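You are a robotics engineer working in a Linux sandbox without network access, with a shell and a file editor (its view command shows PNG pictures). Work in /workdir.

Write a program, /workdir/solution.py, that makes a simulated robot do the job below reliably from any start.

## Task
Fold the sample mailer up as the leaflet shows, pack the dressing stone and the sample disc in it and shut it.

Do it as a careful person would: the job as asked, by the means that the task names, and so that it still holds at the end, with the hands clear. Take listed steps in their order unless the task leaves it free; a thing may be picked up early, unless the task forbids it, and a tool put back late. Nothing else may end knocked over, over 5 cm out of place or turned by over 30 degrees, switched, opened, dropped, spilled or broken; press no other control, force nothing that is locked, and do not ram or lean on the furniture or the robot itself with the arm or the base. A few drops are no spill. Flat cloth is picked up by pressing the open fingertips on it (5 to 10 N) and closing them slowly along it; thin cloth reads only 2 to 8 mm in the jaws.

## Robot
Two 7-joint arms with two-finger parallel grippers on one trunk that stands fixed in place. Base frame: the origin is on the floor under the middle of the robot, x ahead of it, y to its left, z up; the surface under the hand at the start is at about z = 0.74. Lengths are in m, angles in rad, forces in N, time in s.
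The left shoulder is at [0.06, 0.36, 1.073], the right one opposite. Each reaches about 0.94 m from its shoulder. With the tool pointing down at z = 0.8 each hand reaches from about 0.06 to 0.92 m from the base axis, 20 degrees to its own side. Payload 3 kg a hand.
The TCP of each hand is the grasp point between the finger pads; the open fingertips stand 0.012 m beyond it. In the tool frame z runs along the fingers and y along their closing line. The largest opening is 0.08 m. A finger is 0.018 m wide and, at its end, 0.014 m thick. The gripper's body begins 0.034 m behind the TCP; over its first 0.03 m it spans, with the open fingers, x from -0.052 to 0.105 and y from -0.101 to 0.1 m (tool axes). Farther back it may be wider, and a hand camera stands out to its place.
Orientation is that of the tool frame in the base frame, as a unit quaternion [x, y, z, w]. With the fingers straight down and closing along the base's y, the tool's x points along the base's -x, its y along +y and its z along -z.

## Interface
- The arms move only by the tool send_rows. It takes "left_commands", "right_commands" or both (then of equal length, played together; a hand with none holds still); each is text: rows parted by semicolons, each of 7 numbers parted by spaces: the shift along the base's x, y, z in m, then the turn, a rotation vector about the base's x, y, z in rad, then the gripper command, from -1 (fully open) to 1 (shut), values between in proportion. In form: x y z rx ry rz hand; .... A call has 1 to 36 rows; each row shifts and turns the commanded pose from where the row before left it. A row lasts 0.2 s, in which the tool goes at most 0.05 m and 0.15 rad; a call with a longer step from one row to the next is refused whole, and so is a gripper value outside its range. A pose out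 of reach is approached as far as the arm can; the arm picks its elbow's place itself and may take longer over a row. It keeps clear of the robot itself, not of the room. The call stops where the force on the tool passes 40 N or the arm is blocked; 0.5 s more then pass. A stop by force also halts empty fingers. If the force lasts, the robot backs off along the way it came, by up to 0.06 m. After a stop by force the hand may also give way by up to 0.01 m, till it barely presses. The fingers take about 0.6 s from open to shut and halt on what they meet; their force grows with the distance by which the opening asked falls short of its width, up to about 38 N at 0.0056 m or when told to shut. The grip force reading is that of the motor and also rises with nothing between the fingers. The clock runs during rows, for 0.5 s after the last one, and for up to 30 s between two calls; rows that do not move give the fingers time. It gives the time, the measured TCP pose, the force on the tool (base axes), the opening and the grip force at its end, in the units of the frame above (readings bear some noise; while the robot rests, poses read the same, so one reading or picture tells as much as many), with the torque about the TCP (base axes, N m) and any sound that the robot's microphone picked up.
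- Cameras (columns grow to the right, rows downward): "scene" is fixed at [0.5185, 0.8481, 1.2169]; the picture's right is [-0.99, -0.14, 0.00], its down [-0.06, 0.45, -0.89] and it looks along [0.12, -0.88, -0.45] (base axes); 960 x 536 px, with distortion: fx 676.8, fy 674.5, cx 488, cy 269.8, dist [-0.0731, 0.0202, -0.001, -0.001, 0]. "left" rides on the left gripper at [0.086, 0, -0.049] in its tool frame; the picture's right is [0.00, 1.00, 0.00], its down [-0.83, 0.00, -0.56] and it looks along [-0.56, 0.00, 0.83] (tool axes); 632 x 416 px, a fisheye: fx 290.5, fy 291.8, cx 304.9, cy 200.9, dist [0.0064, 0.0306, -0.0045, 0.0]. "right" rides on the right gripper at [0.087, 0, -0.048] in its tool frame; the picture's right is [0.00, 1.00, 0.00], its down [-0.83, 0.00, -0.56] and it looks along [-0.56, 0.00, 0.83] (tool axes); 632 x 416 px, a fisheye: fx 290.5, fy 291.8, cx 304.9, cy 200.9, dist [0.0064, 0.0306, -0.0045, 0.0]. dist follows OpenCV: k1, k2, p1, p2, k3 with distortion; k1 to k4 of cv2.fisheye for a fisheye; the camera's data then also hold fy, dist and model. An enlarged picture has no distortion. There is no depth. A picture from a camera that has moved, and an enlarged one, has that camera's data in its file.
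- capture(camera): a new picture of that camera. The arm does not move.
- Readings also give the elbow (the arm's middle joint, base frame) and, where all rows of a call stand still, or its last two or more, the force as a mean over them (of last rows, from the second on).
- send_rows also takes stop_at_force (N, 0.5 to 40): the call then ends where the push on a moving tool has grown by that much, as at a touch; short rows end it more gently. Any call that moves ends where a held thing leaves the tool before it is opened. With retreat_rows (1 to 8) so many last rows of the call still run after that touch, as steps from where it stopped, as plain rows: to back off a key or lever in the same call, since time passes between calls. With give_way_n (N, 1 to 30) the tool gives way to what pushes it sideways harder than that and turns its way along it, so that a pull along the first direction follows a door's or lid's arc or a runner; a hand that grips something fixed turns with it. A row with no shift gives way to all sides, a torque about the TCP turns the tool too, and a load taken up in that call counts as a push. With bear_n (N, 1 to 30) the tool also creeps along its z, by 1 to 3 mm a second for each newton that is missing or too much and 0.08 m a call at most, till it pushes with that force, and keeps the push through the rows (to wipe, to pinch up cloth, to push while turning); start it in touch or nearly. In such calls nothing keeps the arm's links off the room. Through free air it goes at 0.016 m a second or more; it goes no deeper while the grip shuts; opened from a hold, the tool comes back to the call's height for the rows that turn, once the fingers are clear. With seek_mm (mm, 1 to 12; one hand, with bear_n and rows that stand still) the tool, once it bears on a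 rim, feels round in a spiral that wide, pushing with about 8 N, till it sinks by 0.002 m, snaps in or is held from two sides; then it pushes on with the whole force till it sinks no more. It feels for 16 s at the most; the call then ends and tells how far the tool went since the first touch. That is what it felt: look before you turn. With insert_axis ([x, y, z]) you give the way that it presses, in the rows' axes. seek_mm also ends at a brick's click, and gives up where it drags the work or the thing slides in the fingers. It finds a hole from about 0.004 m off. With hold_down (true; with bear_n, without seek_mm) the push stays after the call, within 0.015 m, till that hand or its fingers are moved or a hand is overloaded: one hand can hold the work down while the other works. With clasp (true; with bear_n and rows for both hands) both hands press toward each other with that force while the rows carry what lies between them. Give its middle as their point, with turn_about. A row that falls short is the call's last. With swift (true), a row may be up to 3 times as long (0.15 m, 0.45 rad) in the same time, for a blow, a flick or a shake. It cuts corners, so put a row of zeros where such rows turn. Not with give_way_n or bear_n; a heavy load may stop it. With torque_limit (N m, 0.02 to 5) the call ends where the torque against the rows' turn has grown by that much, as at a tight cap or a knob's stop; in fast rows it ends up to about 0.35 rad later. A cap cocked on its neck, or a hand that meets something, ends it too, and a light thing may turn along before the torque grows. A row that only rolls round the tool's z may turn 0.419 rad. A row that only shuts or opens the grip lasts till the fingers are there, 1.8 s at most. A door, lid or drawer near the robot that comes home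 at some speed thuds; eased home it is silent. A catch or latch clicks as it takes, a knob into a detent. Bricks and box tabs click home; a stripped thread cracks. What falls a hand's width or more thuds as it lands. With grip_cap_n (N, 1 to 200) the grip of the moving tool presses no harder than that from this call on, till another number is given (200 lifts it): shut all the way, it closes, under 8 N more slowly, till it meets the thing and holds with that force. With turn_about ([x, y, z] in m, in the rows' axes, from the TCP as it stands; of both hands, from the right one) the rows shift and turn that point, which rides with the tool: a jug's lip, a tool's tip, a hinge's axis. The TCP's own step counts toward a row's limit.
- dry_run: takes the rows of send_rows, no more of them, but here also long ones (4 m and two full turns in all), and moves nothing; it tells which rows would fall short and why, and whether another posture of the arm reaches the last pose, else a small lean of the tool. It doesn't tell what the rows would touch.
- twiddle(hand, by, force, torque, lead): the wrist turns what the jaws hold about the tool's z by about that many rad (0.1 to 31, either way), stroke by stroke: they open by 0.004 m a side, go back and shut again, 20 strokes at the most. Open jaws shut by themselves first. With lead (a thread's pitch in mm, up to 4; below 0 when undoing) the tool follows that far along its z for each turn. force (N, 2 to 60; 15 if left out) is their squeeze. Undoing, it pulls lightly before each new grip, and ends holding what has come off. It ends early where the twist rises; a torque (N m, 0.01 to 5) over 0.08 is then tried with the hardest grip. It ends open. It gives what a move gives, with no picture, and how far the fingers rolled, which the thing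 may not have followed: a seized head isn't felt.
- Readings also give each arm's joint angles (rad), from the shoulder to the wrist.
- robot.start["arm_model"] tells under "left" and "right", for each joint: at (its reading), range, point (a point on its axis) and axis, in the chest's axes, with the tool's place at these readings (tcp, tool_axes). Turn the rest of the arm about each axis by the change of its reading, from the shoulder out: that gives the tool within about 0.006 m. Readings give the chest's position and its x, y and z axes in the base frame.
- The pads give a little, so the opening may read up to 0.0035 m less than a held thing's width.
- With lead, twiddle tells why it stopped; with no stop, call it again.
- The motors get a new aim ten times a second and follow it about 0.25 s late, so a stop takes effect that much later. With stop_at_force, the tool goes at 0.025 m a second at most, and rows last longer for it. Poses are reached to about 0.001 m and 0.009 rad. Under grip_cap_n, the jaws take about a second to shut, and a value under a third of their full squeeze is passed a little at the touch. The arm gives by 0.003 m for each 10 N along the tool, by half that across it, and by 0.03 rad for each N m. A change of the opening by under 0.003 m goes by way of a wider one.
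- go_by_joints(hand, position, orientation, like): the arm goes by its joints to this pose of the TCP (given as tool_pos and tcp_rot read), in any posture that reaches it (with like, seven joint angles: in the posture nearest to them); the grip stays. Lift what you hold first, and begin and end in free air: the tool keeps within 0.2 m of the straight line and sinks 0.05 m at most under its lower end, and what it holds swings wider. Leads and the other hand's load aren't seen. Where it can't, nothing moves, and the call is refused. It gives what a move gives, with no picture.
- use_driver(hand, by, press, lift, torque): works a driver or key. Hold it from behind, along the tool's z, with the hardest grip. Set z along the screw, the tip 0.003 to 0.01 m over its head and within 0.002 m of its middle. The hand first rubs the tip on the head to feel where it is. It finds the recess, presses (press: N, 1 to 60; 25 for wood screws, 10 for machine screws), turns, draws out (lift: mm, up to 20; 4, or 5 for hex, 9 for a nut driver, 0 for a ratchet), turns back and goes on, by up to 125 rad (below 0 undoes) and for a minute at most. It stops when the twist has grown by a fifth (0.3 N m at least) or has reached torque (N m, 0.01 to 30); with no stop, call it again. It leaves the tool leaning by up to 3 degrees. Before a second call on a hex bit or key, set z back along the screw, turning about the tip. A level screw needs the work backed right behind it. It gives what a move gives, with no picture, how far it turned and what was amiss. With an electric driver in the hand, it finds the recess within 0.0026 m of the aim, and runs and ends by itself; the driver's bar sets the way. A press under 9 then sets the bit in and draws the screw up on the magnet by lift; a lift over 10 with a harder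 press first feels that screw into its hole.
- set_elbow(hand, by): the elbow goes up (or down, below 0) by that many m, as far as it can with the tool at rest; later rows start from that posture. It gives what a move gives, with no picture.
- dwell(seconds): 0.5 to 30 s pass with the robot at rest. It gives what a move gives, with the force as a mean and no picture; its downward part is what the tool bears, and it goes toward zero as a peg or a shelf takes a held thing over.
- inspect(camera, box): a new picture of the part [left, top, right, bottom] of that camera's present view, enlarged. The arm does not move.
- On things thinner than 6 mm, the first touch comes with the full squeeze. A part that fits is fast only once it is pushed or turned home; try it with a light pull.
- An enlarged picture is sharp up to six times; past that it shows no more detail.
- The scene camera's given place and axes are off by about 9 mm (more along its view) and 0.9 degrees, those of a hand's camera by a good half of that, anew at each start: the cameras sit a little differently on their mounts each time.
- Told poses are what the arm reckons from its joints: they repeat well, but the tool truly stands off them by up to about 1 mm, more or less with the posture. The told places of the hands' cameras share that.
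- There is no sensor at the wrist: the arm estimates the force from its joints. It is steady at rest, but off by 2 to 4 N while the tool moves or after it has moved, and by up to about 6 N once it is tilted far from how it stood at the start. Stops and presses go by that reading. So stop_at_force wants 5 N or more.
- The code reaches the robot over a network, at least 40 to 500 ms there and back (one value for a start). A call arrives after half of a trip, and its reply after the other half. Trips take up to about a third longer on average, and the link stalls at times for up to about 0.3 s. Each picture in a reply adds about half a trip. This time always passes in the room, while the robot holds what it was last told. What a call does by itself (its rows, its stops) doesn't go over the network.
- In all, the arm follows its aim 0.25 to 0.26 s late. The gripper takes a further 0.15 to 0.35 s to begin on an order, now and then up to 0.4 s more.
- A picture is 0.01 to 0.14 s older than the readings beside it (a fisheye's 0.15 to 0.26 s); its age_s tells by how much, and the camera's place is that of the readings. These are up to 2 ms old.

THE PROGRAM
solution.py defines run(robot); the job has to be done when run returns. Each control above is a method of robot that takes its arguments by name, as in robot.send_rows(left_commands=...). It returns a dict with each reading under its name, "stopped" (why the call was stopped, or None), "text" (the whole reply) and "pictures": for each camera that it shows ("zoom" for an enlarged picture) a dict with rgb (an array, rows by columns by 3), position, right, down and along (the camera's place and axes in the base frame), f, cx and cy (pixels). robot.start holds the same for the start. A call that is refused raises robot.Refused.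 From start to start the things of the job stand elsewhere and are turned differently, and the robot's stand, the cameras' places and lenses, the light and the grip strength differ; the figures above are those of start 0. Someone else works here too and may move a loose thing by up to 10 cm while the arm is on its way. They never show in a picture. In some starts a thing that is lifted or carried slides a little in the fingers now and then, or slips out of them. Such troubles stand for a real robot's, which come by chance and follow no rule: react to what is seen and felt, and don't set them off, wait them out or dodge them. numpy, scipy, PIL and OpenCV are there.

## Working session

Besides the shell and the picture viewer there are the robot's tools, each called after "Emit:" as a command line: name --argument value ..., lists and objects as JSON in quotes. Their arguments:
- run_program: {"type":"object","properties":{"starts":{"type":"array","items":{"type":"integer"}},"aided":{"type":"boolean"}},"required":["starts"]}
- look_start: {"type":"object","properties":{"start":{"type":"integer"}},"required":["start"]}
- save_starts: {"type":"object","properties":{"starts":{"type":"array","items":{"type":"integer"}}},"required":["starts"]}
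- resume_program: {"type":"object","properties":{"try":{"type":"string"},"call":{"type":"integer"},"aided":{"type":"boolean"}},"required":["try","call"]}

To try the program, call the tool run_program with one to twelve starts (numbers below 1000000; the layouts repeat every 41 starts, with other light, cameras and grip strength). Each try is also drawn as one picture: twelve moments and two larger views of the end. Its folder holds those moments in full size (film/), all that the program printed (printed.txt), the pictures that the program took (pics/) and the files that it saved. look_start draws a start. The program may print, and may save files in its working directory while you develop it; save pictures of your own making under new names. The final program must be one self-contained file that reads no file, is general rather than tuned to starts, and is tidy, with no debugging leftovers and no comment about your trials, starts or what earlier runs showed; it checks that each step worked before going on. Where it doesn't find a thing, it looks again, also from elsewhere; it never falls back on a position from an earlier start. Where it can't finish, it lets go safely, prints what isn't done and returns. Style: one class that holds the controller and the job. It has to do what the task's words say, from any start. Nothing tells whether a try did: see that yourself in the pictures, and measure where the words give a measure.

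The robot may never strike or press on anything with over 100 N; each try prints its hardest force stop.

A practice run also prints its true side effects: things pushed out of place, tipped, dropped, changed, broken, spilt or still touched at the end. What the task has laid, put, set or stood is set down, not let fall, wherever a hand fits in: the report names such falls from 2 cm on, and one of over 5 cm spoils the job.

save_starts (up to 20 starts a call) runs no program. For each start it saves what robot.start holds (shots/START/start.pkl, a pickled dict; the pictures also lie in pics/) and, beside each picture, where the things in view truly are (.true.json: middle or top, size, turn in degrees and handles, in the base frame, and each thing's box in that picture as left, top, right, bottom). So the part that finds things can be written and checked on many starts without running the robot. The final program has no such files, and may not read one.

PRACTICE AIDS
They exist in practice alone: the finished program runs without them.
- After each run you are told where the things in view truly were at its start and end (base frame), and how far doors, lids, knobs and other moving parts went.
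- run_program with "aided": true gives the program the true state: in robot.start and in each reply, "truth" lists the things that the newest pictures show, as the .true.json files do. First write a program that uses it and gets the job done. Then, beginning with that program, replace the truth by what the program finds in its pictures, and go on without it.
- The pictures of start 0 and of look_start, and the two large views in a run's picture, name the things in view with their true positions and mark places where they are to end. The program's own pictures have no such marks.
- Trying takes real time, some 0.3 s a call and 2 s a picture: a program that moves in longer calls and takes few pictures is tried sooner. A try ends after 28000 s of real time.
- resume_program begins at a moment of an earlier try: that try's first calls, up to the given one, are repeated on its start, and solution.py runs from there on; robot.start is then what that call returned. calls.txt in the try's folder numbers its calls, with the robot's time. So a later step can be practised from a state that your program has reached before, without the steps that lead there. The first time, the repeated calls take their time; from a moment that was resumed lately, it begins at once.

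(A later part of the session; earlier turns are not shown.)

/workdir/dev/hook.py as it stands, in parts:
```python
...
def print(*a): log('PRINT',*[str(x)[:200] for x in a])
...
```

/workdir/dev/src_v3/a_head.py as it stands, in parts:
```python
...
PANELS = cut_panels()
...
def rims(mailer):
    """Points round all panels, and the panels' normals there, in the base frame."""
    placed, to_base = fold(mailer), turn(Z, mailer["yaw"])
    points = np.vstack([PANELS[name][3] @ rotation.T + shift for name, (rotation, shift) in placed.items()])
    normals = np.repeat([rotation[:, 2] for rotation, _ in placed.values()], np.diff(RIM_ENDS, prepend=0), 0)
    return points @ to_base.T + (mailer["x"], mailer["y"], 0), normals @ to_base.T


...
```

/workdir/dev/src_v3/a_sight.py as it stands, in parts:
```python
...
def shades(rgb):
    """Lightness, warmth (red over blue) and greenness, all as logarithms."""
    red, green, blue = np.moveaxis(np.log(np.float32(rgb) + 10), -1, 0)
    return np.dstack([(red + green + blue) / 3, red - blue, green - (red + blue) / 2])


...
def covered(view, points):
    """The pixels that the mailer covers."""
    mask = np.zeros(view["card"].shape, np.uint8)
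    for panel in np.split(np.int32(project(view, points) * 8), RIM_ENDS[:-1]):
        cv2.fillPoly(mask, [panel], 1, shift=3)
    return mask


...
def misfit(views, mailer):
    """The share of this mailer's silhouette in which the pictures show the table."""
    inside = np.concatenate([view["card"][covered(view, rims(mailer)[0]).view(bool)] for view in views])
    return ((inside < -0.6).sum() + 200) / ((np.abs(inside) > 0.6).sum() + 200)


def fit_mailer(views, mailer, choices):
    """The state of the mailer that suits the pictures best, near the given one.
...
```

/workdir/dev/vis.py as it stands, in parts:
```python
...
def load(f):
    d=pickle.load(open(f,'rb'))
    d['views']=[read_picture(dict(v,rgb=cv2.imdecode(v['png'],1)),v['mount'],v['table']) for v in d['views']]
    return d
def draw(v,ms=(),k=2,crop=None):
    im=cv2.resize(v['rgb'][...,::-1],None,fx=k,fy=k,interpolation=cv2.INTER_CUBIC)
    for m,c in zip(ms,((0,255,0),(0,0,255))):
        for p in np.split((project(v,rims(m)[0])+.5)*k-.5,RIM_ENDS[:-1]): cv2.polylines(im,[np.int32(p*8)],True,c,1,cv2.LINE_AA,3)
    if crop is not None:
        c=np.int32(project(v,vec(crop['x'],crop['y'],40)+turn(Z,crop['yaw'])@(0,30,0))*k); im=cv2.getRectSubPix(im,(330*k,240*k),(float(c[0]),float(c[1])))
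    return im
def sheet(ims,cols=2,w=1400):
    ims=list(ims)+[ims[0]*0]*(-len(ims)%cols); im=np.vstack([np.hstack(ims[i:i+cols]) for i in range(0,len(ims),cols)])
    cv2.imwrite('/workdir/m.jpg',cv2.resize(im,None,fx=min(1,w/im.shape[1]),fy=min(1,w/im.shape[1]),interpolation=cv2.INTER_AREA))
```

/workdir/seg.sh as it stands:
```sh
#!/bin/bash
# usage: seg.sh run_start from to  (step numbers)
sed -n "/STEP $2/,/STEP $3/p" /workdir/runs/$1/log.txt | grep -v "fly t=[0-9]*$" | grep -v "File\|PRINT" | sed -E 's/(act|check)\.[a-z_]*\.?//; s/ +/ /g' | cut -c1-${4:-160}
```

```bash
cd /workdir && ./seg.sh 059_start52 03 04 170 | grep -v withdraw | head -60; echo; ./seg.sh 059_start53 03 04 170 | grep -v withdraw | tail -32; cat dev/fake.py | head -80; cat dev/vis.py
```

```text
STEP 03creasewalls #78
#81 press_on.land t=130 d=[-0.7 -0.7] -0.0 |l e=[0.2 0.4 3.2] F=[0 1 7]
#82 press_on.bear_down t=131 d=[-0.7 -0.7] -0.0 |l e=[0.2 0.3 7.3] F=[-3 2 16]
#84 tip_floor.land t=139 d=[-0.4 -0.8] 0.0 |l e=[0.4 0.3 7.3] F=[-3 3 17]
#85 tip_floor t=140 d=[-0.4 -0.8] 0.0 |l e=[0.4 0.3 7.3] F=[-3 3 17]
#86 tip_floor t=142 d=[-0.4 -0.8] 0.0 |l e=[0.5 0.3 7.3] F=[-3 3 17]
#87 tip_floor t=145 d=[-0.4 -0.8] 0.0 |l e=[0.5 0.2 7.3] F=[-3 3 17] |r e=[ 0.5 -3.5 1.1] F=[-2 -7 5] rw=78.9
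#88 tip_floor t=152 d=[-0.4 -1.2] -0.1 |l e=[0.8 0.3 2.6] F=[ 2 -1 6]
#90 tip_floor t=159 d=[-0.3 -1.3] -0.1 |l e=[0.8 0.3 2.6] F=[1 1 7]
LOOK11 03creasewalls 0.010 #96 [645.6 -0.2 359.1] d=[-0.9 -0.4] -0.0 floor=0/0 back=1/0 tuck=3/-0
LOOK12 03creasewalls 0.005 #103 [645.1 0.8 359.1] d=[-0.8 -1.3] -0.1 tuck=3/-0
JOINTS left 179.2 [0.028, -0.288, 0.033, 2.471, 0.028, 0.951, -0.745] None [ 0. 0.1 -0.5]
STEP 03creasewalls #105
#108 press_on.land t=186 d=[-0.6 -1.2] -0.0 |l e=[ 0.6 -0.5 3.3] F=[-1 3 7]
#109 press_on.bear_down t=188 d=[-0.6 -1.2] -0.0 |l e=[ 0.6 -0.5 7.4] F=[-3 3 15]
#111 tip_floor.land t=195 d=[-0.5 -1.2] -0.1 |l e=[ 0.7 -0.6 7.4] F=[-3 3 14] |r e=[ 0.4 -1.5 1.6] F=[-3 -4 5]
#112 tip_floor t=196 d=[-0.5 -1.2] -0.1 |l e=[ 0.8 -0.6 7.4] F=[-4 3 15]
#113 tip_floor t=198 d=[-0.5 -1.2] -0.1 |l e=[ 0.8 -0.6 7.4] F=[-4 3 15]
#114 tip_floor t=200 d=[-0.5 -1.2] -0.1 |l e=[ 0.8 -0.6 7.4] F=[-3 3 14] |r e=[ 0.7 -2.8 1. ] F=[-3 -7 5]
#115 tip_floor t=208 back=2 d=[-1. -1.8] -0.2 tilt2
#117 tip_floor t=215 d=[-0.9 -1.9] -0.1 tilt2
LOOK13 03creasewalls 0.008 #123 [645. -0.8 359. ] d=[-0.9 -0.2] -0.1 floor=2/0 back=3/2 tuck=3/-0
LOOK14 03creasewalls 0.004 #130 [644.9 -0.2 359. ] d=[-0.8 -1.1] -0.1 tuck=3/-0
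JOINTS left 234.7 [0.031, -0.284, 0.035, 2.463, 0.017, 0.963, -0.733] None [-0.1 -0.1 -0.6]
STEP 03creasewalls #132
#135 press_on.land t=241 d=[-0.2 -1.1] -0.0 tilt2 |l e=[0.7 0. 3.1] F=[-1 3 6]
#136 press_on.bear_down t=243 d=[-0.2 -1.1] -0.0 tilt2 |l e=[0.7 0.1 7.4] F=[-3 4 15]
#138 tip_floor.land t=250 d=[-0.3 -1.2] -0.1 tilt2 |l e=[0.9 0. 7.4] F=[-2 3 15] |r e=[ 0.1 -1.9 1.5] F=[-2 -5 6]
#139 tip_floor t=252 d=[-0.3 -1.2] -0.1 tilt2 |l e=[0.9 0. 7.4] F=[-2 3 15]
#140 tip_floor t=253 d=[-0.3 -1.2] -0.1 tilt2 |l e=[0.9 0. 7.4] F=[-2 3 15]
#141 tip_floor t=256 d=[-0.3 -1.2] -0.1 tilt2 |l e=[0.9 0. 7.4] F=[-2 4 15] |r e=[ 0.6 -3. 1.2] F=[-1 -5 4] rw=78.9
#142 tip_floor t=263 front=6 back=80 d=[-0.1 -0.3] -0.0 tilt80
#144 tip_floor t=270 front=1 back=40 d=[-0.2 -1. ] -0.1 tilt40
LOOK15 03creasewalls 0.007 #150 [646. 1. 359.] d=[-1.3 -2.2] -0.1 front=-3/1 tuck=3/-0
#152 reach_in t=286 d=[-1.4 -2.3] -0.1 tilt40
#153 pinch.grip t=287 front=-2 d=[-1.4 -2.2] -0.2 tilt40 rw=2.8
#154 release t=288 d=[-1.5 -2.2] -0.2 tilt40 rw=2.5
#155 release t=290 d=[-1.2 -1.8] -0.2 tilt40 rw=2.5
#157 t=298 front=88 back=38 d=[-0.9 -1. ] -0.1 tilt1 rw=2.5
#158 t=300 front=65 d=[-1.3 -1.8] -0.2 tilt1 rw=2.5
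#159 let_go.grip t=301 front=44 d=[-1.2 -1.1] -0.2
#160 let_go t=302 d=[-1.3 -1.2] -0.2
LOOK16 03creasewalls 0.004 #164 [645.8 0.6 358.9] d=[-1. -1.] -0.2 floor=-0/0 front=44/43
JOINTS left 310.2 [-0.155, -0.293, 0.216, 2.468, 0.08, 0.956, -0.773] None [ 0. -0.1 -0.2]
STEP 04raisefrontwall #166

#65 tip_floor t=111 d=[-0.7 0.9] 0.2 |r e=[-0.2 -0.4 7.2] F=[ 3 3 16]
#66 tip_floor t=112 d=[-0.7 0.9] 0.2 |r e=[-0.2 -0.4 7.2] F=[ 3 3 16]
#67 tip_floor t=113 d=[-0.7 0.9] 0.2 |l e=[ 0.2 -0.8 0. ] F=[-2 -7 0] |r e=[-0.2 -0.4 7.2] F=[ 3 3 16]
#68 tip_floor t=116 d=[-0.8 1. ] 0.2 |l e=[ 0.3 -3.9 1.3] F=[ 2 -14 6] lw=77.9 |r e=[-0.3 -0.4 7.2] F=[ 2 3 16]
#69 tip_floor t=120 Ro=2 Lo=2 back=43 front=7 d=[-1. 2.9] 0.4 tilt44 |l e=[0. 0. 0.] F=[ 3 -11 5] lw=78.3 |r e=[0. 0. 0.] F=[-1 3 10] TEXT ['left hand out of reach, appro
#74 view_from.fly t=129 OFF right [ 478.2 -165. 308.1 -125. -8. -11.5 80. ] [-1.3 1.5 -4.7 -0. 0. -0.5] [0.782, -0.344, -0.372, 2.559, 0.017, 0.691, -0.555]
LOOK7 03creasewalls 0.003 #77 [573.5 -21.2 182.9] d=[-0.4 0.7] 0.3 floor=18/17 back=19/17 lid=-3/-0 tuck=4/1
STEP 03creasewalls #77
#80 press_on.land t=137 d=[-0.5 0.8] 0.2 tilt17
#81 press_on.bear_down t=139 Ro=2 Lo=2 d=[-0.8 0.8] 0.2 tilt17 |r e=[ 0.2 -0. 7. ] F=[ 6 2 17]
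#83 tip_floor.reach_in t=146 d=[-1. 0.8] 0.2 tilt17 |r e=[-0. -0.1 7. ] F=[ 6 2 17]
#84 tip_floor t=149 back=54 front=7 d=[-1.8 2.6] 0.2 tilt54 |l e=[0. 0. 0.] F=[-1 -9 5] |r e=[0. 0. 0.] F=[0 2 8] TEXT ['left hand out of reach, approached as far as the 
#89 view_from.fly t=158 OFF right [ 479.7 -181.9 308.1 -125. -8. -11.5 80. ] [-1.4 1.3 -4.2 -0. -0.1 -0.5] [0.264, -0.34, 0.108, 2.567, 0.272, 0.721, -0.78]
LOOK8 03creasewalls 0.003 #92 [576.5 -57.3 183. ] d=[-0.4 0.5] 0.2 floor=23/23 back=25/23 lid=-4/-0 tuck=4/1
STEP 03creasewalls #92
#95 press_on.land t=166 d=[-0.8 0.6] 0.2 tilt23
#96 press_on.bear_down t=168 Ro=2 Lo=2 d=[-1.1 0.6] 0.1 tilt23 |r e=[-0.5 -0.1 7.1] F=[ 7 3 16]
#98 tip_floor.reach_in t=174 d=[-1.3 0.4] 0.1 tilt23 |r e=[-0.7 -0.2 7.1] F=[ 6 3 16]
#99 tip_floor t=179 back=78 front=7 d=[-2.7 4.3] -0.2 tilt78 |l e=[-1.4 0.8 5.7] F=[-1 -6 8]
#101 tip_floor t=186 back=38 front=1 d=[-2.1 3.3] 0.0 tilt39 |r e=[-1.3 0.5 3.1] F=[-1 1 7]
LOOK9 03creasewalls 0.008 #107 [578.5 -62.5 182.8] d=[-0.1 -1.8] 0.2 front=-3/1 lid=0/0 tuck=4/1
#109 reach_in t=202 d=[ 0. -1.9] 0.2 tilt38 |r e=[-1.2 0.5 3.1] F=[0 0 7]
#110 pinch.grip t=203 front=-3 d=[-0. -2.] 0.1 tilt39 lw=2.7 |r e=[-1.2 0.5 3.1] F=[0 1 7]
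#111 release t=204 d=[-0.1 -1.9] 0.1 tilt39 lw=2.7
#112 release t=206 d=[-0.3 -1.3] 0.1 tilt39 lw=2.7
#114 t=214 back=36 front=89 d=[-0.6 -0.3] 0.2 lw=2.7
#115 t=216 Ro=0 front=65 d=[ 0.2 -1.1] 0.4 lw=2.7
#116 let_go.grip t=217 front=44 d=[ 0.1 -0.1] 0.5 tilt1
#117 let_go t=219 d=[ 0.1 -0.4] 0.4
LOOK10 03creasewalls 0.004 #121 [578.2 -62.3 183. ] d=[-0.2 -0.4] 0.3 floor=0/0 front=42/43 tuck=5/1
JOINTS right 226.4 [-0.26, -0.297, 0.318, 2.461, 0.113, 0.97, -0.81] None [-0.1 -0.2 -0.3]
STEP 04raisefrontwall #123
"kinematic dry run of the whole flow: reach, heading range, hand-hand distance, fly collisions"
import sys,glob,pickle; sys.path.insert(0,'dev')
import model as M, arm
from scipy.spatial import cKDTree
exec(''.join(open(f).read() for f in sorted(glob.glob('src/*.py'))))
np.set_printoptions(precision=0,suppress=True,linewidth=200)
SK=M.skin(np.zeros(3),np.eye(3),60); SK=SK[np.unique(np.round(SK/14),axis=0,return_index=True)[1]]; TREE=cKDTree(SK)
def where():
    f=sys._getframe(2); o=[]
    while f and f.f_code.co_name not in('attempt','run','go'):
        if f.f_code.co_name[0]!='<' and f.f_code.co_name not in o[-1:]: o.append(f.f_code.co_name)
        f=f.f_back
    return '.'.join(o[::-1])
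class Fake(MailerJob):
    def __init__(s,l):
        s.aim={'left':vec(590,320,274,180,0,0,80),'right':vec(577,-130,330,-180,0,0,80)}
        MailerJob.__init__(s,type('R',(),{'start':{'stopped':None}})); s.q={h:arm.AM[h]['at'] for h in HANDS}; s.l=l; s.bad={}; s.t=0; s.pics=0
    def measured(s,h): p=s.aim[h].copy(); p[6]=p[6] or (32 if s.carried or 'pick' in where() else 3); return p
    def give(s,h): return np.zeros(3)
    def bear_down(s,*a): s.t+=1
    def feel(s,h,p): s.move({h:p[0]}); return 3
    def wait(s,t): s.t+=t
    def pictures(s,h): s.pics+=len(h); return []
    def spot(s,*a,**k): return True
    def flag(s,k,v):
        k=k+' '+s.w; s.bad[k]=max(s.bad.get(k,-1e9),round(v))
    def move(s,paths,step=45.):
        rows={h:s.rows_through(h,p,step) for h,p in paths.items()}; s.w=where(); n=max(map(len,rows.values())); s.t+=0.8+0.2*n
        P=rims(s.mailer)[0]
        for i in range(n):
            for h,r in rows.items():
                p=r[min(i,len(r)-1)]; A=tool_axes(*p[3:6])
                if Rotation.from_matrix(A@tool_axes(*s.aim[h][3:6]).T).magnitude()>0.149: s.flag('turn',1)
                s.aim[h]=p; up=-A[:,2]; d=p[:3]+207*up-(60,360*OUTWARD[h],333); rad=d-up*(d@up); w=np.linalg.norm(d-88*rad/np.linalg.norm(rad))
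                if w>700: s.flag('reach '+h,w)
                if w<215: s.flag('near '+h,-w)
                if DETAIL:
                    q=s.q[h]=arm.ik(h,p[:3],A,s.q[h])[0]; lo,hi=arm.AM[h]['range'].T; o=np.maximum(q-hi,lo-q)/RAD
                    if o.max()>-8: s.flag('joint%d '%(o.argmax()+1)+h,o.max())
                    if q[5]<0.08: s.flag('singular '+h,-q[5]/RAD)
                    if p[2]>280 and o.max()>0: s.q[h]=arm.AM[h]['at']
                if (s.w.endswith('fly') and 2<i<len(r) or s.w.endswith('reach_in')) and DETAIL:
                    c=M.clear(p[:3],A,p[6],P)
                    if c<8: s.flag('hit '+h,-c); print('HIT',s.w,h,i,len(r),round(c),s.in_mailer(p),p[2:])
            a,b=s.aim['left'],s.aim['right']
            if np.linalg.norm((a-b)[:3])<330 and (i%2 or i==n-1):
                d=TREE.query((SK@tool_axes(*a[3:6]).T+a[:3]-b[:3])@tool_axes(*b[3:6]),distance_upper_bound=50)[0].min()
                if d<40: s.flag('apart',-d)
    def look(s,*c):
        free=dict.fromkeys([h for h in HANDS if h not in s.holds],s.in_base((0,25,45)))
        for b in (125,80)[:3-len(free)]: s.view_from(free,b,48,390)
    def survey(s):
        l=s.l; s.overview(HANDS,490,230,86); s.overview(HANDS,770,200,58)
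        s.mailer.update(x=1000*l['m']['centre'][0],y=1000*l['m']['centre'][1],yaw=l['m']['yaw'])
        mid=dict.fromkeys(HANDS,s.in_base((0,60,0))); s.view_from(mid,125,52,420); s.view_from(mid,70,52,340)
        far=min(970,1000*l['leaf'][:,0].min()); near=l['near']
        s.room=np.minimum(MAP[...,0]-near,np.hypot(np.maximum(far-MAP[...,0],0),np.maximum(abs(MAP[...,1])-220,0)))
        s.bench={"flat": vec(max(min(580, far - 260), near + 205), 0),"box": vec(max(min(560, far - 280), near + 95), 0)}
        s.items={k:vec(*(1000*vec(*l[k]['centre'][:2])),l[k]['yaw']) for k in ITEM_HAND}
    def go(s):
        for d,act,ch,ok in s.plan():
            act(); m=s.mailer
            if 'crease' in d: m['front']=45
            if 'raise the front' in d: m['front']=87
            if 'roll' in d: h=d.split()[2]; s.latched.add(h); m.update({h+' outer':90,h+' top':81,h+' inner':98})
            if 'wing' in d: m[d.split()[2]+' wing']=94
            if ch is not None: s.look()
            if 'pack' in d: s.items[d.split()[2]]=s.in_base((0,0,0))
            if not ok(): print('NOT OK',d)
misfit=lambda *a:0; fit_mailer=lambda v,m,c:m
L=pickle.load(open('dev/layouts.pkl','rb')); DETAIL=len(sys.argv)>1; allb={}
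for k in (map(int,sys.argv[1:]) if DETAIL else L):
    j=Fake(L[k])
    try: j.go()
    except Setback as e: print(k,e)
    for a,v in j.bad.items(): allb.setdefault(a,[]).append((v,k))
print('time',j.t,'pics',j.pics)
for a,v in sorted(allb.items()): print(a,len(v),sorted(v)[::-1][:4])
"offline access to saved looks"
import sys,glob,pickle,time
exec(''.join(open(f).read() for f in sorted(glob.glob('/workdir/src/*.py'))))
np.set_printoptions(precision=1,suppress=True,linewidth=200)
def load(f):
    d=pickle.load(open(f,'rb'))
    d['views']=[read_picture(dict(v,rgb=cv2.imdecode(v['png'],1)),v['mount'],v['table']) for v in d['views']]
    return d
def draw(v,ms=(),k=2,crop=None):
    im=cv2.resize(v['rgb'][...,::-1],None,fx=k,fy=k,interpolation=cv2.INTER_CUBIC)
    for m,c in zip(ms,((0,255,0),(0,0,255))):
        for p in np.split((project(v,rims(m)[0])+.5)*k-.5,RIM_ENDS[:-1]): cv2.polylines(im,[np.int32(p*8)],True,c,1,cv2.LINE_AA,3)
    if crop is not None:
        c=np.int32(project(v,vec(crop['x'],crop['y'],40)+turn(Z,crop['yaw'])@(0,30,0))*k); im=cv2.getRectSubPix(im,(330*k,240*k),(float(c[0]),float(c[1])))
    return im
def sheet(ims,cols=2,w=1400):
    ims=list(ims)+[ims[0]*0]*(-len(ims)%cols); im=np.vstack([np.hstack(ims[i:i+cols]) for i in range(0,len(ims),cols)])
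    cv2.imwrite('/workdir/m.jpg',cv2.resize(im,None,fx=min(1,w/im.shape[1]),fy=min(1,w/im.shape[1]),interpolation=cv2.INTER_AREA))
```

```bash
cd /workdir && ./seg.sh 059_start45 03 99 170 | grep -v withdraw | head -40; ls runs/059_start45; cat dev/model.py | head -70
```

```text
STEP 03creasewalls #55
#58 press_on.land t=91 d=[ 0.1 -0.6] 0.1
#59 press_on.bear_down t=93 d=[-0.6 -0.7] 0.1 |r e=[-0.4 -0.2 7.3] F=[ 3 2 18]
#61 tip_floor.land t=100 d=[-0.7 -1. ] 0.1 |r e=[-0.6 -0.2 7.5] F=[ 4 3 16]
#62 tip_floor t=102 d=[-0.8 -1. ] 0.1 |r e=[-0.6 -0.2 7.5] F=[ 3 2 16]
#63 tip_floor t=103 d=[-0.8 -1. ] 0.1 |r e=[-0.6 -0.2 7.5] F=[ 3 1 16]
#64 tip_floor t=104 d=[-0.8 -1. ] 0.1 |r e=[-0.7 -0.2 7.5] F=[ 3 2 16]
#65 tip_floor t=106 d=[-0.8 -1. ] 0.1 |l e=[ 0.2 -4. 1.4] F=[ 0 -10 2] lw=78.8 |r e=[-0.7 -0.2 7.5] F=[ 4 2 16]
#66 tip_floor t=113 front=6 Ro=2 back=80 d=[-1. 0.1] 0.1 tilt81 |r e=[-1.3 0.5 2.8] F=[-1 0 8]
#68 tip_floor t=120 front=1 back=40 d=[-0.6 -0.1] 0.3 tilt41 |r e=[-1.3 0.3 3. ] F=[1 0 8]
LOOK7 03creasewalls 0.252 #80 [594.5 -1.9 180.8] d=[-0.6 0.3] 0.3 tuck=4/-0
LOOK8 03creasewalls 0.005 #87 [594.9 -2.5 181. ] d=[ 0. -0.6] 0.2 front=-4/1 back=42/40 tuck=4/-0
JOINTS right 153.4 [0.195, -0.286, -0.124, 2.466, -0.037, 0.962, -0.688] None [ 0. 0.3 -0.1]
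STEP 03creasewalls #89
#92 press_on.land t=161 d=[-0.2 -0.4] 0.1 tilt40
#93 press_on.bear_down t=162 d=[-0.3 -0.6] -0.0 tilt40 |r e=[-0.7 0.1 7.2] F=[ 6 3 16]
#94 t=166 back=39 Lo=2 d=[-0.3 -0.8] 0.1 tilt39 |r e=[-0.5 -0.2 3.2] F=[-1 -4 7]
LOOK9 03creasewalls 0.241 #106 [594.9 -2.5 181. ] d=[ 0.1 -0.7] 0.1 floor=42/39 front=-4/1 back=42/39 tuck=4/-0
LOOK10 03creasewalls 0.005 #113 [594.9 -2.2 181. ] d=[ 0. -0.3] 0.1 front=-4/1 tuck=4/-0
JOINTS right 193.1 [0.033, -0.284, 0.033, 2.464, 0.017, 0.958, -0.73] None [-0.2 0.6 -0.4]
STEP 03creasewalls #115
#118 press_on.land t=200 d=[ 0.1 -0.3] 0.1 tilt39
#119 press_on.bear_down t=202 d=[ 0.1 -0.4] 0.1 tilt39 |r e=[-0.4 0.4 7.1] F=[ 3 2 18]
#120 t=206 d=[ 0. -1.] 0.1 tilt39 |r e=[-0.6 -0.2 2.8] F=[ 2 0 10]
LOOK11 03creasewalls 0.232 #132 [594.9 -2.2 181. ] d=[-0.1 -0.6] 0.0 front=-4/1 back=41/38 tuck=4/-0
LOOK12 03creasewalls 0.005 #139 [595. -2.7 181.2] d=[ 0.3 -0.8] 0.2 front=-3/1 lid=-3/0 tuck=5/-0
JOINTS right 232.4 [-0.147, -0.288, 0.206, 2.459, 0.07, 0.969, -0.771] None [ 0.2 -0.1 0.3]
STEP 03creasewalls #141
CRASH Traceback (most recent call last):
 j.limit=3; j.run()
 ~~~~~^^
 while plan and self.carry_out(*plan[0][1:]):
 ~~~~~~~~~~~~~~^^^^^^^^^^^^^^
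 self.attempt(action)
 ~~~~~~~~~~~~^^^^^^^^
 return bool(action())
 ~~~~~~^^
 if s.tries.count(i)>s.limit: raise SystemError('dev limit')
 ^^^^^^^^^^^^^^^^^^^^^^^^^^^^^^
SystemError: dev limit
L01_survey.pkl
L02_spot.pkl
L03_spot.pkl
L04_01putitemsaside.pkl
L05_other.pkl
L06_02layblankacross.pkl
L07_03creasewalls.pkl
L08_03creasewalls.pkl
L09_03creasewalls.pkl
L10_03creasewalls.pkl
L11_03creasewalls.pkl
L12_03creasewalls.pkl
S0_0.pkl
S115_3.pkl
S141_3.pkl
S16_1.pkl
S42_2.pkl
S55_3.pkl
S89_3.pkl
calls.txt
film
film.png
joints.txt
log.txt
pics
printed.txt
solution.py
import sys; sys.path.insert(0,'dev')
from lib import *
from scipy.spatial import ConvexHull
def blank():
    P={}
    def add(name,parent,at,out,pts): P[name]=(parent,A(*at,1.5),np.cross(A(*out,0),Z),np.array(pts,float))
    def sym(half): return half+[(-u,v) for u,v in half[::-1]]
    add('base',None,(0,0),(1,0),sym([(93.3,-54),(93.3,54)]))
    add('front','base',(0,-54),(0,-1),sym([(90,-114.4),(90,-54)]))
    add('back','base',(0,54),(0,1),sym([(90,54),(90,115)]))
    add('lid','back',(0,115),(0,1),sym([(83,115),(83,219.6)]))
    add('tuck','lid',(0,219.6),(0,1),sym([(79.5,219.6),(79.5,254),(77,264),(69.5,271.5),(59.5,274)]))
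    for s in(1,-1):
        m=lambda pts:[(s*u,v) for u,v in pts][::s]
        for w,f in(('front',-1),('back',1)):
            add((w+' ear',s),w,(s*90,0),(s,0),m([(90+d,f*(54+a)) for d,a in[(0,2.5),(49.3,6.5),(49.3,43),(24,57),(0,58.5)]][::f]))
        add(('outer',s),'base',(s*93.3,0),(s,0),m([(93.3,-55),(154.3,-55),(154.3,55),(93.3,55)]))
        add(('top',s),('outer',s),(s*154.3,0),(s,0),m([(154.3,-51),(161.1,-51),(161.1,51),(154.3,51)]))
        add(('inner',s),('top',s),(s*161.1,0),(s,0),m([(161.1,-51),(220.5,-48),(220.5,48),(161.1,51)]))
        add(('wing',s),'lid',(s*82,0),(s,0),m([(82+d,115+a) for a,d in[(3.5,0),(4.5,9),(9,19),(16,28),(26,38),(36,46),(47,53),(82,53),(99,3),(99,0)]]))
    return P
PAN=blank()
def place(q):
    T={None:(np.eye(3),np.zeros(3))}
    for n,(par,at,ax,_) in PAN.items():
        R,t=T[par]; r=rot(ax,q.get(n,0)); T[n]=(R@r,t+R@(at-r@at))
    return T
def samples(poly,st=4):
    pts=[a+(b-a)*t for a,b in zip(poly,np.roll(poly,-1,0)) for t in np.linspace(0,1,int(np.linalg.norm(b-a)/2.5)+2)]
    lo,hi=poly.min(0),poly.max(0)
    pts+=[A(u,v) for u in np.arange(lo[0],hi[0],st) for v in np.arange(lo[1],hi[1],st) if cv2.pointPolygonTest(poly.astype('f4'),(u,v),False)>0]
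    return np.c_[np.array(pts),np.full(len(pts),1.5)]
SM={n:samples(p[3]) for n,p in PAN.items()}
def cloud(q,names=None,skip=()):
    T=place(q); return np.vstack([SM[n]@T[n][0].T+T[n][1] for n in (names or PAN) if n not in skip])
def hull(v):
    v=np.array([(x,y,12-h) for x,y,h in v],float); e=np.unique(np.round(ConvexHull(v).equations,5),axis=0); return v,e
def prism(xh,y0,y1): return hull([(x,y,h) for x,h in xh for y in(y0,y1)])
PAD=prism([(-5,0),(5,0),(9,4),(-9,4),(9,18),(-9,18)],0,13.5)
FIN=hull([(x,y,h) for x in(-10,10) for y,h in[(3,18),(14,18),(25,35),(25,46),(3,46)]])
cyl=lambda r,h0,h1,x0=0:hull([(x0+r*np.cos(a),r*np.sin(a),h) for a in np.arange(12)*np.pi/6 for h in(h0,h1)])
BODY=[prism([(-15,46),(15,46),(-25,60),(25,60),(-31,75),(31,75),(-31,112),(31,112)],-100,100),prism([(-54,57),(0,57),(0,97),(-54,97)],-15,15),
 prism([(100,61),(113,83),(92,97),(78,75)],-22,22),prism([(92,97),(85,86),(30,115),(30,130)],-15,15),cyl(45,112,300),prism([(-70,140),(0,140),(0,200),(-70,200)],-30,30)]
def sdf(e,P): return (P@e[:,:3].T+e[:,3]).max(1)
def clear(p,R,o,P,pad=(1,-1)):
    "clearance of points P from the hand with TCP p; pad: which pads count"
    Q=(P-p)@R; Q=Q[np.abs(Q[:,1])<135]
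    if not len(Q): return 40
    c=[sdf(e,Q).min() for v,e in BODY]
    for f in(1,-1):
        F=Q*A(1,f,1)-A(0,o/2,0); c.append(sdf(FIN[1],F).min())
        if f in pad: c.append(sdf(PAD[1],F).min())
    return min(c)
def verts(p,R,o):
    return [v@R.T+p for v in [v for v,e in BODY]+[(v+A(0,o/2,0))*A(1,f,1) for v in(FIN[0],PAD[0]) for f in(1,-1)]]
def skin(p,R,o):
    out=[]
    for v in verts(p,R,o):
        for s in ConvexHull(v).simplices:
            for i in range(3):
                a,b=v[s[i]],v[s[i-1]]; out+=[a+(b-a)*t for t in np.linspace(0,1,int(np.linalg.norm(b-a)/15)+2)]
    return np.unique(np.round(out),axis=0)
def touching(P,n,R,o,f):
    "TCP so that pad f rests on the plane through P with normal n, its middle over P"
    v=(PAD[0]-A(0,6.75,5))*A(1,f,1); return P+n*(-(v@R.T@n)).max()-R@A(0,f*(o/2+6.75),5)
def draw(q,hands,views=((0,90),(0,0),(90,0)),k=1.0,size=420):
    out=[]
    for az,el in views:
        V=rot(X,el)@rot(Z,-az); im=np.full((size,size,3),255,'u1'); T=place(q); items=[]
        for n,pn in PAN.items(): items.append((np.c_[pn[3],np.full(len(pn[3]),1.5)]@T[n][0].T+T[n][1],(30,110,200)))
```

```bash
cd /workdir && cat > /tmp/a.py <<'E'
exec(open('dev/vis.py').read())
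d=load('runs/059_start45/L07_03creasewalls.pkl')
t={**d['before'],**d['truth']}
V=d['views']
for vs in (V[:2],V[2:]):
    m=fit_mailer(vs,d['before'],d['choices']); print(misfit(vs,m),[misfit([v],m) for v in vs],[misfit([v],t) for v in vs],m['floor'],m['back'],vs[0]['table'])
ims=[draw(v,[t],1) for v in V]+[cv2.cvtColor(np.uint8((v['card']+1)*127),cv2.COLOR_GRAY2BGR) for v in V[:2]]
sheet(ims,2,1264)
E
python3 /tmp/a.py; for d in runs/05[5-9]_*; do grep -B1 -E "tip_floor t=[0-9]+ .*(back=|tilt[1-9][0-9])" $d/log.txt | head -2 | sed -E 's/ +/ /g; s/act.crease_walls.//' | cut -c1-150 | head -1 | sed "s|^|${d:5} |"; done
```

```text
0.19645676197158393 [np.float64(0.22106156211888223), np.float64(0.1769473210265646)] [np.float64(0.2201021791262642), np.float64(0.17533694419952134)] 40.68946297922597 38.81152493958748 -0.109077014
0.24325022130421953 [np.float64(0.25635434836780463), np.float64(0.23801065719360567)] [np.float64(0.25622841637888505), np.float64(0.2398309561542525)] 40.338055682283056 38.53007026379179 -0.109077014
055_start17 #55 tip_floor t=88 d=[ 0.1 -0.1] -0.0 |l e=[ 0.5 -0.7 7.2] F=[-3 2 17] |r e=[-0.6 -4. 1.6] F=[ 0 -11 4] rw=78.7
055_start18 #67 tip_floor t=107 d=[-1.1 0.2] -0.1 |l e=[-0.8 -3.9 1.4] F=[ 0 -11 5] lw=77.6 |r e=[-1.3 1.2 7.6] F=[ 1 1 16]
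056_start15 #67 tip_floor t=111 d=[0.5 0.5] -0.0 |l e=[ 1.8 -0.5 7.2] F=[-3 4 17] |r e=[-0.2 -4.1 1.3] F=[ 0 -10 3] rw=78.7
056_start18 #68 tip_floor t=114 d=[-1.4 0.6] 0.1 |l e=[ 0.1 -3.9 0.9] F=[ 4 -9 4] lw=77.9 |r e=[-0.6 0.2 7.3] F=[ 1 0 15]
056_start24 #67 tip_floor t=125 d=[-0. -0.3] 0.1 |l e=[-0. -4. 1.3] F=[ 4 -9 3] lw=78.6 |r e=[-1.2 -0.6 7.3] F=[ 3 1 16]
056_start32 #85 tip_floor t=140 d=[0.6 0.1] -0.2 |l e=[-0.6 -3.9 1.1] F=[ 2 -7 4] lw=78.1 |r e=[-0.9 0.2 7.3] F=[ 4 1 13]
057_start43 #67 tip_floor t=114 d=[-0.2 -0. ] 0.1 |l e=[-0.7 -3.7 1.1] F=[ 0 -7 5] lw=78.7 |r e=[-0.5 0.1 7.3] F=[ 3 0 14]
057_start44 #89 tip_floor t=131 d=[ 0.6 -0.9] 0.2 |l e=[ 1.1 -0.4 7.2] F=[-4 3 17] |r e=[-0.5 -3.5 1.3] F=[ -3 -13 4] rw=78.3
057_start49 #65 tip_floor t=104 d=[-1.7 -0.9] 0.0 |l e=[ 0.3 -4.3 1. ] F=[ 1 -10 4] lw=78.3 |r e=[-1. -0.3 7.2] F=[ 1 2 15]
057_start50 #54 tip_floor t=90 d=[-0.3 -0.8] -0.0 |l e=[ 0.2 -3.8 1.3] F=[ 0 -9 5] lw=77.8 |r e=[-0.2 0.1 7.2] F=[ 2 2 14]
057_start60 #67 tip_floor t=133 d=[1.8 0.9] 0.1 |l e=[ 0.8 -0.2 7.2] F=[-5 2 17] |r e=[-0. -4. 1.] F=[ -4 -11 4] rw=78.4
057_start62 #66 tip_floor t=123 d=[-1.9 1. ] -0.2 |l e=[ 0.3 -3.7 0.8] F=[ 1 -8 3] lw=78.8 |r e=[-1.3 -0.6 7.1] F=[ 1 3 15]
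057_start64 #55 tip_floor t=95 d=[-0.3 0.1] -0.1 |l e=[1.1 0.2 7.3] F=[-6 2 20] |r e=[ 0.2 -4.1 1.2] F=[ 0 -7 3] rw=78.4
057_start71 #56 tip_floor t=113 d=[-0.6 0.2] 0.0 |l e=[ 0. -4. 1.3] F=[ 1 -14 9] lw=78.3 |r e=[-1.2 -0.4 7.1] F=[ 2 2 15]
057_start76 #55 tip_floor t=107 d=[ 2.2 -0.9] 0.1 |l e=[ 1.1 -0.2 7.2] F=[-4 1 15] |r e=[ 0.4 -3.8 1.3] F=[ -2 -11 4] rw=78.5
057_start79 #67 tip_floor t=133 d=[-0.2 1.5] -0.0 |l e=[-0.1 -3.7 1. ] F=[ 0 -11 2] lw=78.4 |r e=[-0.8 -0.2 7.3] F=[ 3 1 14]
059_start41 #66 tip_floor t=115 d=[-1.3 -0.3] -0.1 |l e=[0.8 0.1 7.3] F=[-3 2 14] |r e=[ 0.2 -3.9 1. ] F=[ 0 -10 4] rw=78.8
059_start42 #64 tip_floor t=114 d=[-0.1 -1.8] 0.1 |l e=[ 0.7 -3.7 1.2] F=[ 0 -5 6] lw=78.4 |r e=[-0.6 -0.4 7.3] F=[ 2 3 12]
059_start45 #65 tip_floor t=106 d=[-0.8 -1. ] 0.1 |l e=[ 0.2 -4. 1.4] F=[ 0 -10 2] lw=78.8 |r e=[-0.7 -0.2 7.5] F=[ 4 2 16]
059_start46 #67 tip_floor t=114 d=[1.3 0.5] 0.1 |l e=[ 1.2 -0.5 7.3] F=[-6 2 18] |r e=[-0.2 -4. 1.2] F=[ -1 -12 4] rw=77.7
059_start47 #65 tip_floor t=113 d=[ 0.1 -1.2] 0.1 |l e=[ 0.4 -0.2 7.2] F=[-5 7 17] |r e=[ 0.1 -3.8 1.1] F=[ -1 -10 3] rw=78.1
059_start48 #57 tip_floor t=104 d=[-1.4 -0.3] -0.0 |l e=[ 0.4 -3.8 1. ] F=[ 0 -11 2] lw=77.8 |r e=[-0.3 -0.1 7.2] F=[ 5 3 17]
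059_start51 #68 tip_floor t=113 d=[-0.5 0.9] 0.0 |l e=[ 0.1 -0.6 7.2] F=[-4 2 15] |r e=[ 0.6 -3.8 1.2] F=[ -2 -11 5] rw=78.0
059_start52 #114 tip_floor t=200 d=[-0.5 -1.2] -0.1 |l e=[ 0.8 -0.6 7.4] F=[-3 3 14] |r e=[ 0.7 -2.8 1. ] F=[-3 -7 5]
059_start53 #68 tip_floor t=116 d=[-0.8 1. ] 0.2 |l e=[ 0.3 -3.9 1.3] F=[ 2 -14 6] lw=77.9 |r e=[-0.3 -0.4 7.2] F=[ 2 3 16]
059_start54 #66 tip_floor t=115 d=[-0. 0.6] 0.1 |l e=[ 0.8 -0.2 7.3] F=[-2 2 14] |r e=[ 0.1 -3.9 1.3] F=[ 0 -10 3] rw=78.2
059_start55 #66 tip_floor t=122 d=[ 0.4 -1.3] 0.0 |l e=[-0.1 -4.1 0.9] F=[ 0 -10 2] lw=78.0 |r e=[-0.5 0. 7.1] F=[ 4 1 17]
059_start62 #66 tip_floor t=128 d=[-2.3 0.8] -0.3 |l e=[ 0.1 -4.1 1. ] F=[-1 -9 2] lw=78.8 |r e=[-0.8 0.2 7. ] F=[ 1 2 16]
```

View /workdir/m.jpg

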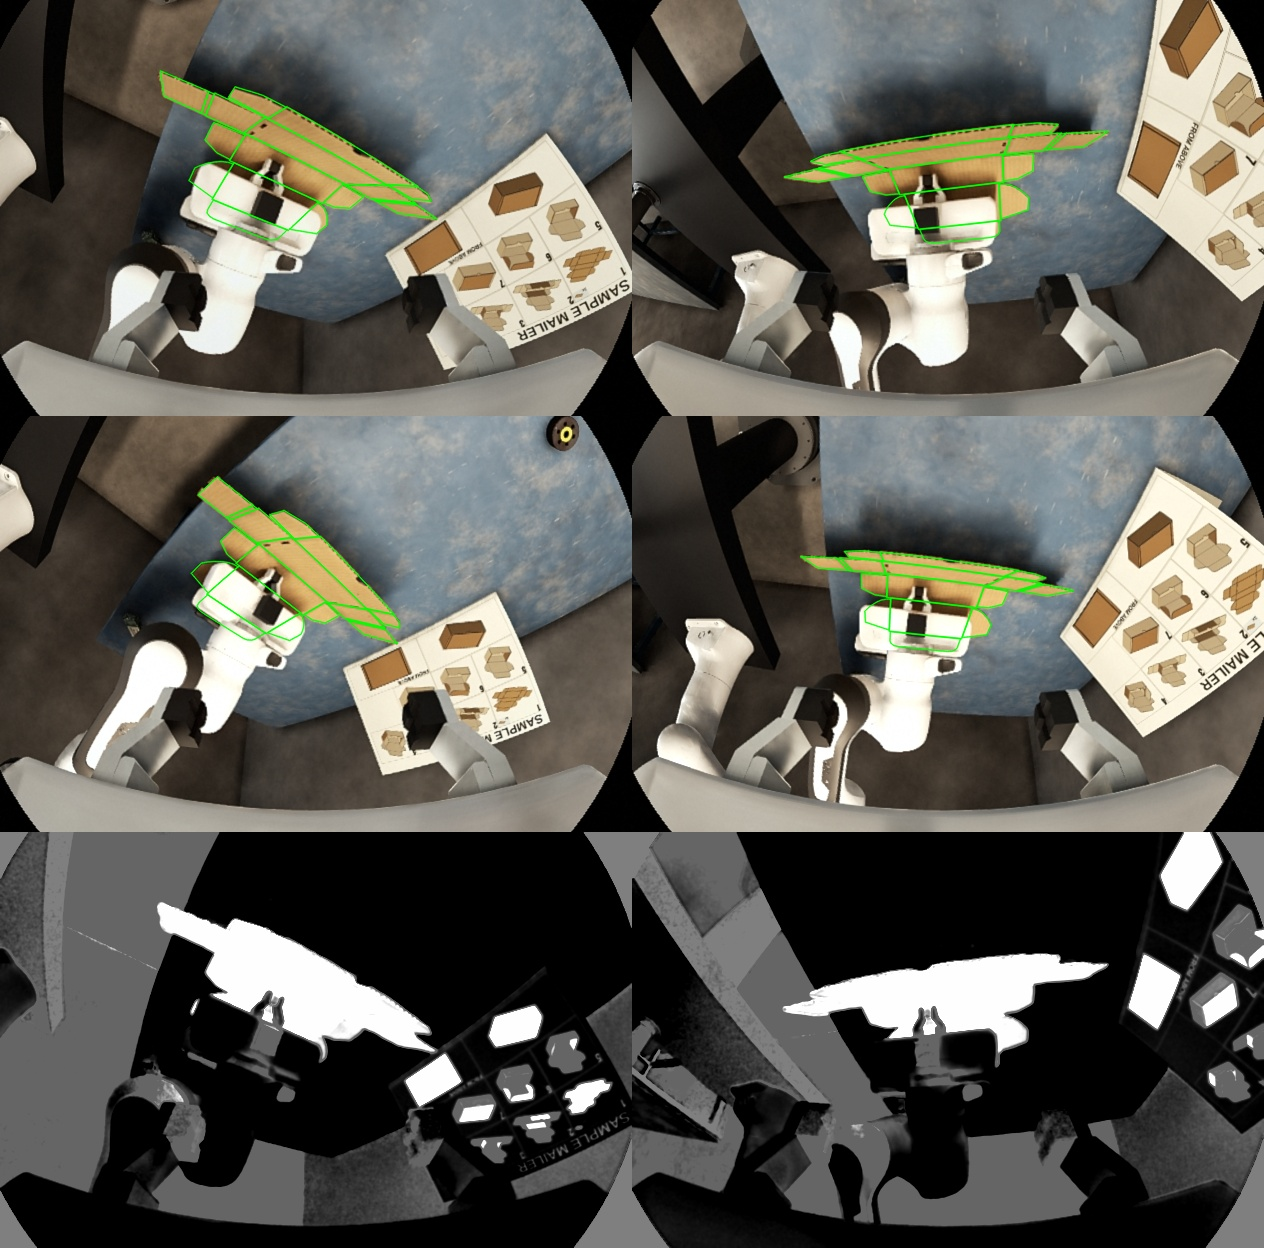

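```bash
cd /workdir && ls shots | tr '\n' ' '; cat > /tmp/a.py <<'E'
exec(open('dev/vis.py').read())
ims=[]
for f in sorted(glob.glob('runs/05[6-9]*/L01_survey.pkl')):
    d=load(f); 
    if not d['truth']: continue
    t={**dict.fromkeys(PANELS,0),**d['truth']}; o=[]
    for v in d['views'][:2]+d['views'][4:6]:
        w=shades(cv2.GaussianBlur(np.float32(v['rgb']),(0,0),.8))[...,1]; m=cv2.erode(covered(v,rims(t)[0]),np.ones((7,7)))>0
        o.append('%.2f/%.2f'%(v['table'],np.median(w[m])-v['table']))
    print(f[5:17],*o)
E
python3 /tmp/a.py; grep -h "^LOOK" runs/05[79]*/log.txt | awk '$3+0>0.04 && $3+0<1 {print $2,$3}' | sort | uniq | tr '\n' ';' | cut -c1-2500
```

```text
0 1 10 11 12 13 14 15 16 17 18 19 2 20 21 22 23 24 25 26 27 28 29 3 30 31 32 33 34 35 36 37 38 39 4 40 41 42 43 44 45 5 6 7 8 9 056_start15/ -0.26/0.88 -0.38/0.90 -0.26/0.85 -0.38/0.87
056_start18/ -0.23/0.96 -0.29/0.97 -0.23/0.95 -0.29/0.97
056_start24/ -0.25/0.90 -0.27/0.92 -0.25/0.89 -0.27/0.92
056_start32/ -0.15/0.88 -0.22/0.89 -0.15/0.85 -0.22/0.89
057_start41/ -0.25/0.91 -0.23/0.95 -0.25/0.88 -0.23/0.91
057_start43/ -0.23/0.94 -0.28/0.94 -0.23/0.92 -0.28/0.93
057_start44/ -0.38/0.99 -0.45/1.03 -0.38/0.98 -0.45/1.01
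057_start49/ -0.33/0.98 -0.23/1.00 -0.33/0.97 -0.23/0.99
057_start50/ -0.21/0.88 -0.17/0.89 -0.21/0.87 -0.17/0.89
057_start52/ -0.32/0.86 -0.38/0.84 -0.32/0.87 -0.38/0.87
057_start60/ -0.27/0.86 -0.29/0.88 -0.27/0.82 -0.29/0.86
057_start62/ -0.29/0.96 -0.19/0.91 -0.29/0.83 -0.19/0.82
057_start64/ -0.38/1.04 -0.42/1.02 -0.38/0.98 -0.42/0.99
057_start71/ -0.26/0.87 -0.29/0.86 -0.26/0.86 -0.29/0.89
057_start76/ -0.22/0.90 -0.04/0.91 -0.22/0.89 -0.04/0.91
057_start79/ -0.17/0.76 -0.29/0.78 -0.17/0.79 -0.29/0.83
059_start41/ -0.25/0.91 -0.23/0.95 -0.25/0.88 -0.23/0.91
059_start42/ -0.39/1.02 -0.40/0.99 -0.39/0.98 -0.40/0.98
059_start45/ -0.11/0.73 -0.15/0.75 -0.11/0.75 -0.15/0.78
059_start46/ -0.29/0.97 -0.32/0.99 -0.29/0.96 -0.32/0.98
059_start47/ -0.29/0.92 -0.30/0.94 -0.29/0.90 -0.30/0.93
059_start48/ -0.31/1.09 -0.38/1.12 -0.31/1.03 -0.38/1.06
059_start51/ -0.30/0.91 -0.32/0.92 -0.30/0.90 -0.32/0.91
059_start52/ -0.32/0.86 -0.38/0.84 -0.32/0.87 -0.38/0.87
059_start53/ -0.34/0.98 -0.36/1.00 -0.34/0.96 -0.36/0.98
059_start54/ -0.16/0.87 -0.23/0.88 -0.16/0.87 -0.23/0.90
059_start55/ -0.21/0.95 -0.25/0.96 -0.21/0.93 -0.25/0.95
059_start62/ -0.29/0.96 -0.19/0.91 -0.29/0.83 -0.19/0.82
03creasewalls 0.090;03creasewalls 0.232;03creasewalls 0.241;03creasewalls 0.252;
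```

Emit:
save_starts --starts '[5000,5001,5002,5003,5004,5005,5006,5007,5008,5009,5010,5011,5012,5013,5014,5015,5016,5017,5018,5019]'

```text
shots/5000: start.pkl, pics/000_scene.true.json, pics/000_right.true.json, pics/000_left.true.json
shots/5001: start.pkl, pics/000_scene.true.json, pics/000_right.true.json, pics/000_left.true.json
shots/5002: start.pkl, pics/000_scene.true.json, pics/000_right.true.json, pics/000_left.true.json
shots/5003: start.pkl, pics/000_scene.true.json, pics/000_right.true.json, pics/000_left.true.json
shots/5004: start.pkl, pics/000_scene.true.json, pics/000_right.true.json, pics/000_left.true.json
shots/5005: start.pkl, pics/000_scene.true.json, pics/000_right.true.json, pics/000_left.true.json
shots/5006: start.pkl, pics/000_scene.true.json, pics/000_right.true.json, pics/000_left.true.json
shots/5007: start.pkl, pics/000_scene.true.json, pics/000_right.true.json, pics/000_left.true.json
shots/5008: start.pkl, pics/000_scene.true.json, pics/000_right.true.json, pics/000_left.true.json
shots/5009: start.pkl, pics/000_scene.true.json, pics/000_right.true.json, pics/000_left.true.json
shots/5010: start.pkl, pics/000_scene.true.json, pics/000_right.true.json, pics/000_left.true.json
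shots/5011: start.pkl, pics/000_scene.true.json, pics/000_right.true.json, pics/000_left.true.json
shots/5012: start.pkl, pics/000_scene.true.json, pics/000_right.true.json, pics/000_left.true.json
shots/5013: start.pkl, pics/000_scene.true.json, pics/000_right.true.json, pics/000_left.true.json
shots/5014: start.pkl, pics/000_scene.true.json, pics/000_right.true.json, pics/000_left.true.json
shots/5015: start.pkl, pics/000_scene.true.json, pics/000_right.true.json, pics/000_left.true.json
shots/5016: start.pkl, pics/000_scene.true.json, pics/000_right.true.json, pics/000_left.true.json
shots/5017: start.pkl, pics/000_scene.true.json, pics/000_right.true.json, pics/000_left.true.json
shots/5018: start.pkl, pics/000_scene.true.json, pics/000_right.true.json, pics/000_left.true.json
shots/5019: start.pkl, pics/000_scene.true.json, pics/000_right.true.json, pics/000_left.true.json
```

Emit:
save_starts --starts '[5020,5021,5022,5023,5024,5025,5026,5027,5028,5029,5030,5031,5032,5033,5034,5035,5036,5037,5038,5039]'

```text
shots/5020: start.pkl, pics/000_scene.true.json, pics/000_right.true.json, pics/000_left.true.json
shots/5021: start.pkl, pics/000_scene.true.json, pics/000_right.true.json, pics/000_left.true.json
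shots/5022: start.pkl, pics/000_scene.true.json, pics/000_right.true.json, pics/000_left.true.json
shots/5023: start.pkl, pics/000_scene.true.json, pics/000_right.true.json, pics/000_left.true.json
shots/5024: start.pkl, pics/000_scene.true.json, pics/000_right.true.json, pics/000_left.true.json
shots/5025: start.pkl, pics/000_scene.true.json, pics/000_right.true.json, pics/000_left.true.json
shots/5026: start.pkl, pics/000_scene.true.json, pics/000_right.true.json, pics/000_left.true.json
shots/5027: start.pkl, pics/000_scene.true.json, pics/000_right.true.json, pics/000_left.true.json
shots/5028: start.pkl, pics/000_scene.true.json, pics/000_right.true.json, pics/000_left.true.json
shots/5029: start.pkl, pics/000_scene.true.json, pics/000_right.true.json, pics/000_left.true.json
shots/5030: start.pkl, pics/000_scene.true.json, pics/000_right.true.json, pics/000_left.true.json
shots/5031: start.pkl, pics/000_scene.true.json, pics/000_right.true.json, pics/000_left.true.json
shots/5032: start.pkl, pics/000_scene.true.json, pics/000_right.true.json, pics/000_left.true.json
shots/5033: start.pkl, pics/000_scene.true.json, pics/000_right.true.json, pics/000_left.true.json
shots/5034: start.pkl, pics/000_scene.true.json, pics/000_right.true.json, pics/000_left.true.json
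shots/5035: start.pkl, pics/000_scene.true.json, pics/000_right.true.json, pics/000_left.true.json
shots/5036: start.pkl, pics/000_scene.true.json, pics/000_right.true.json, pics/000_left.true.json
shots/5037: start.pkl, pics/000_scene.true.json, pics/000_right.true.json, pics/000_left.true.json
shots/5038: start.pkl, pics/000_scene.true.json, pics/000_right.true.json, pics/000_left.true.json
shots/5039: start.pkl, pics/000_scene.true.json, pics/000_right.true.json, pics/000_left.true.json
```

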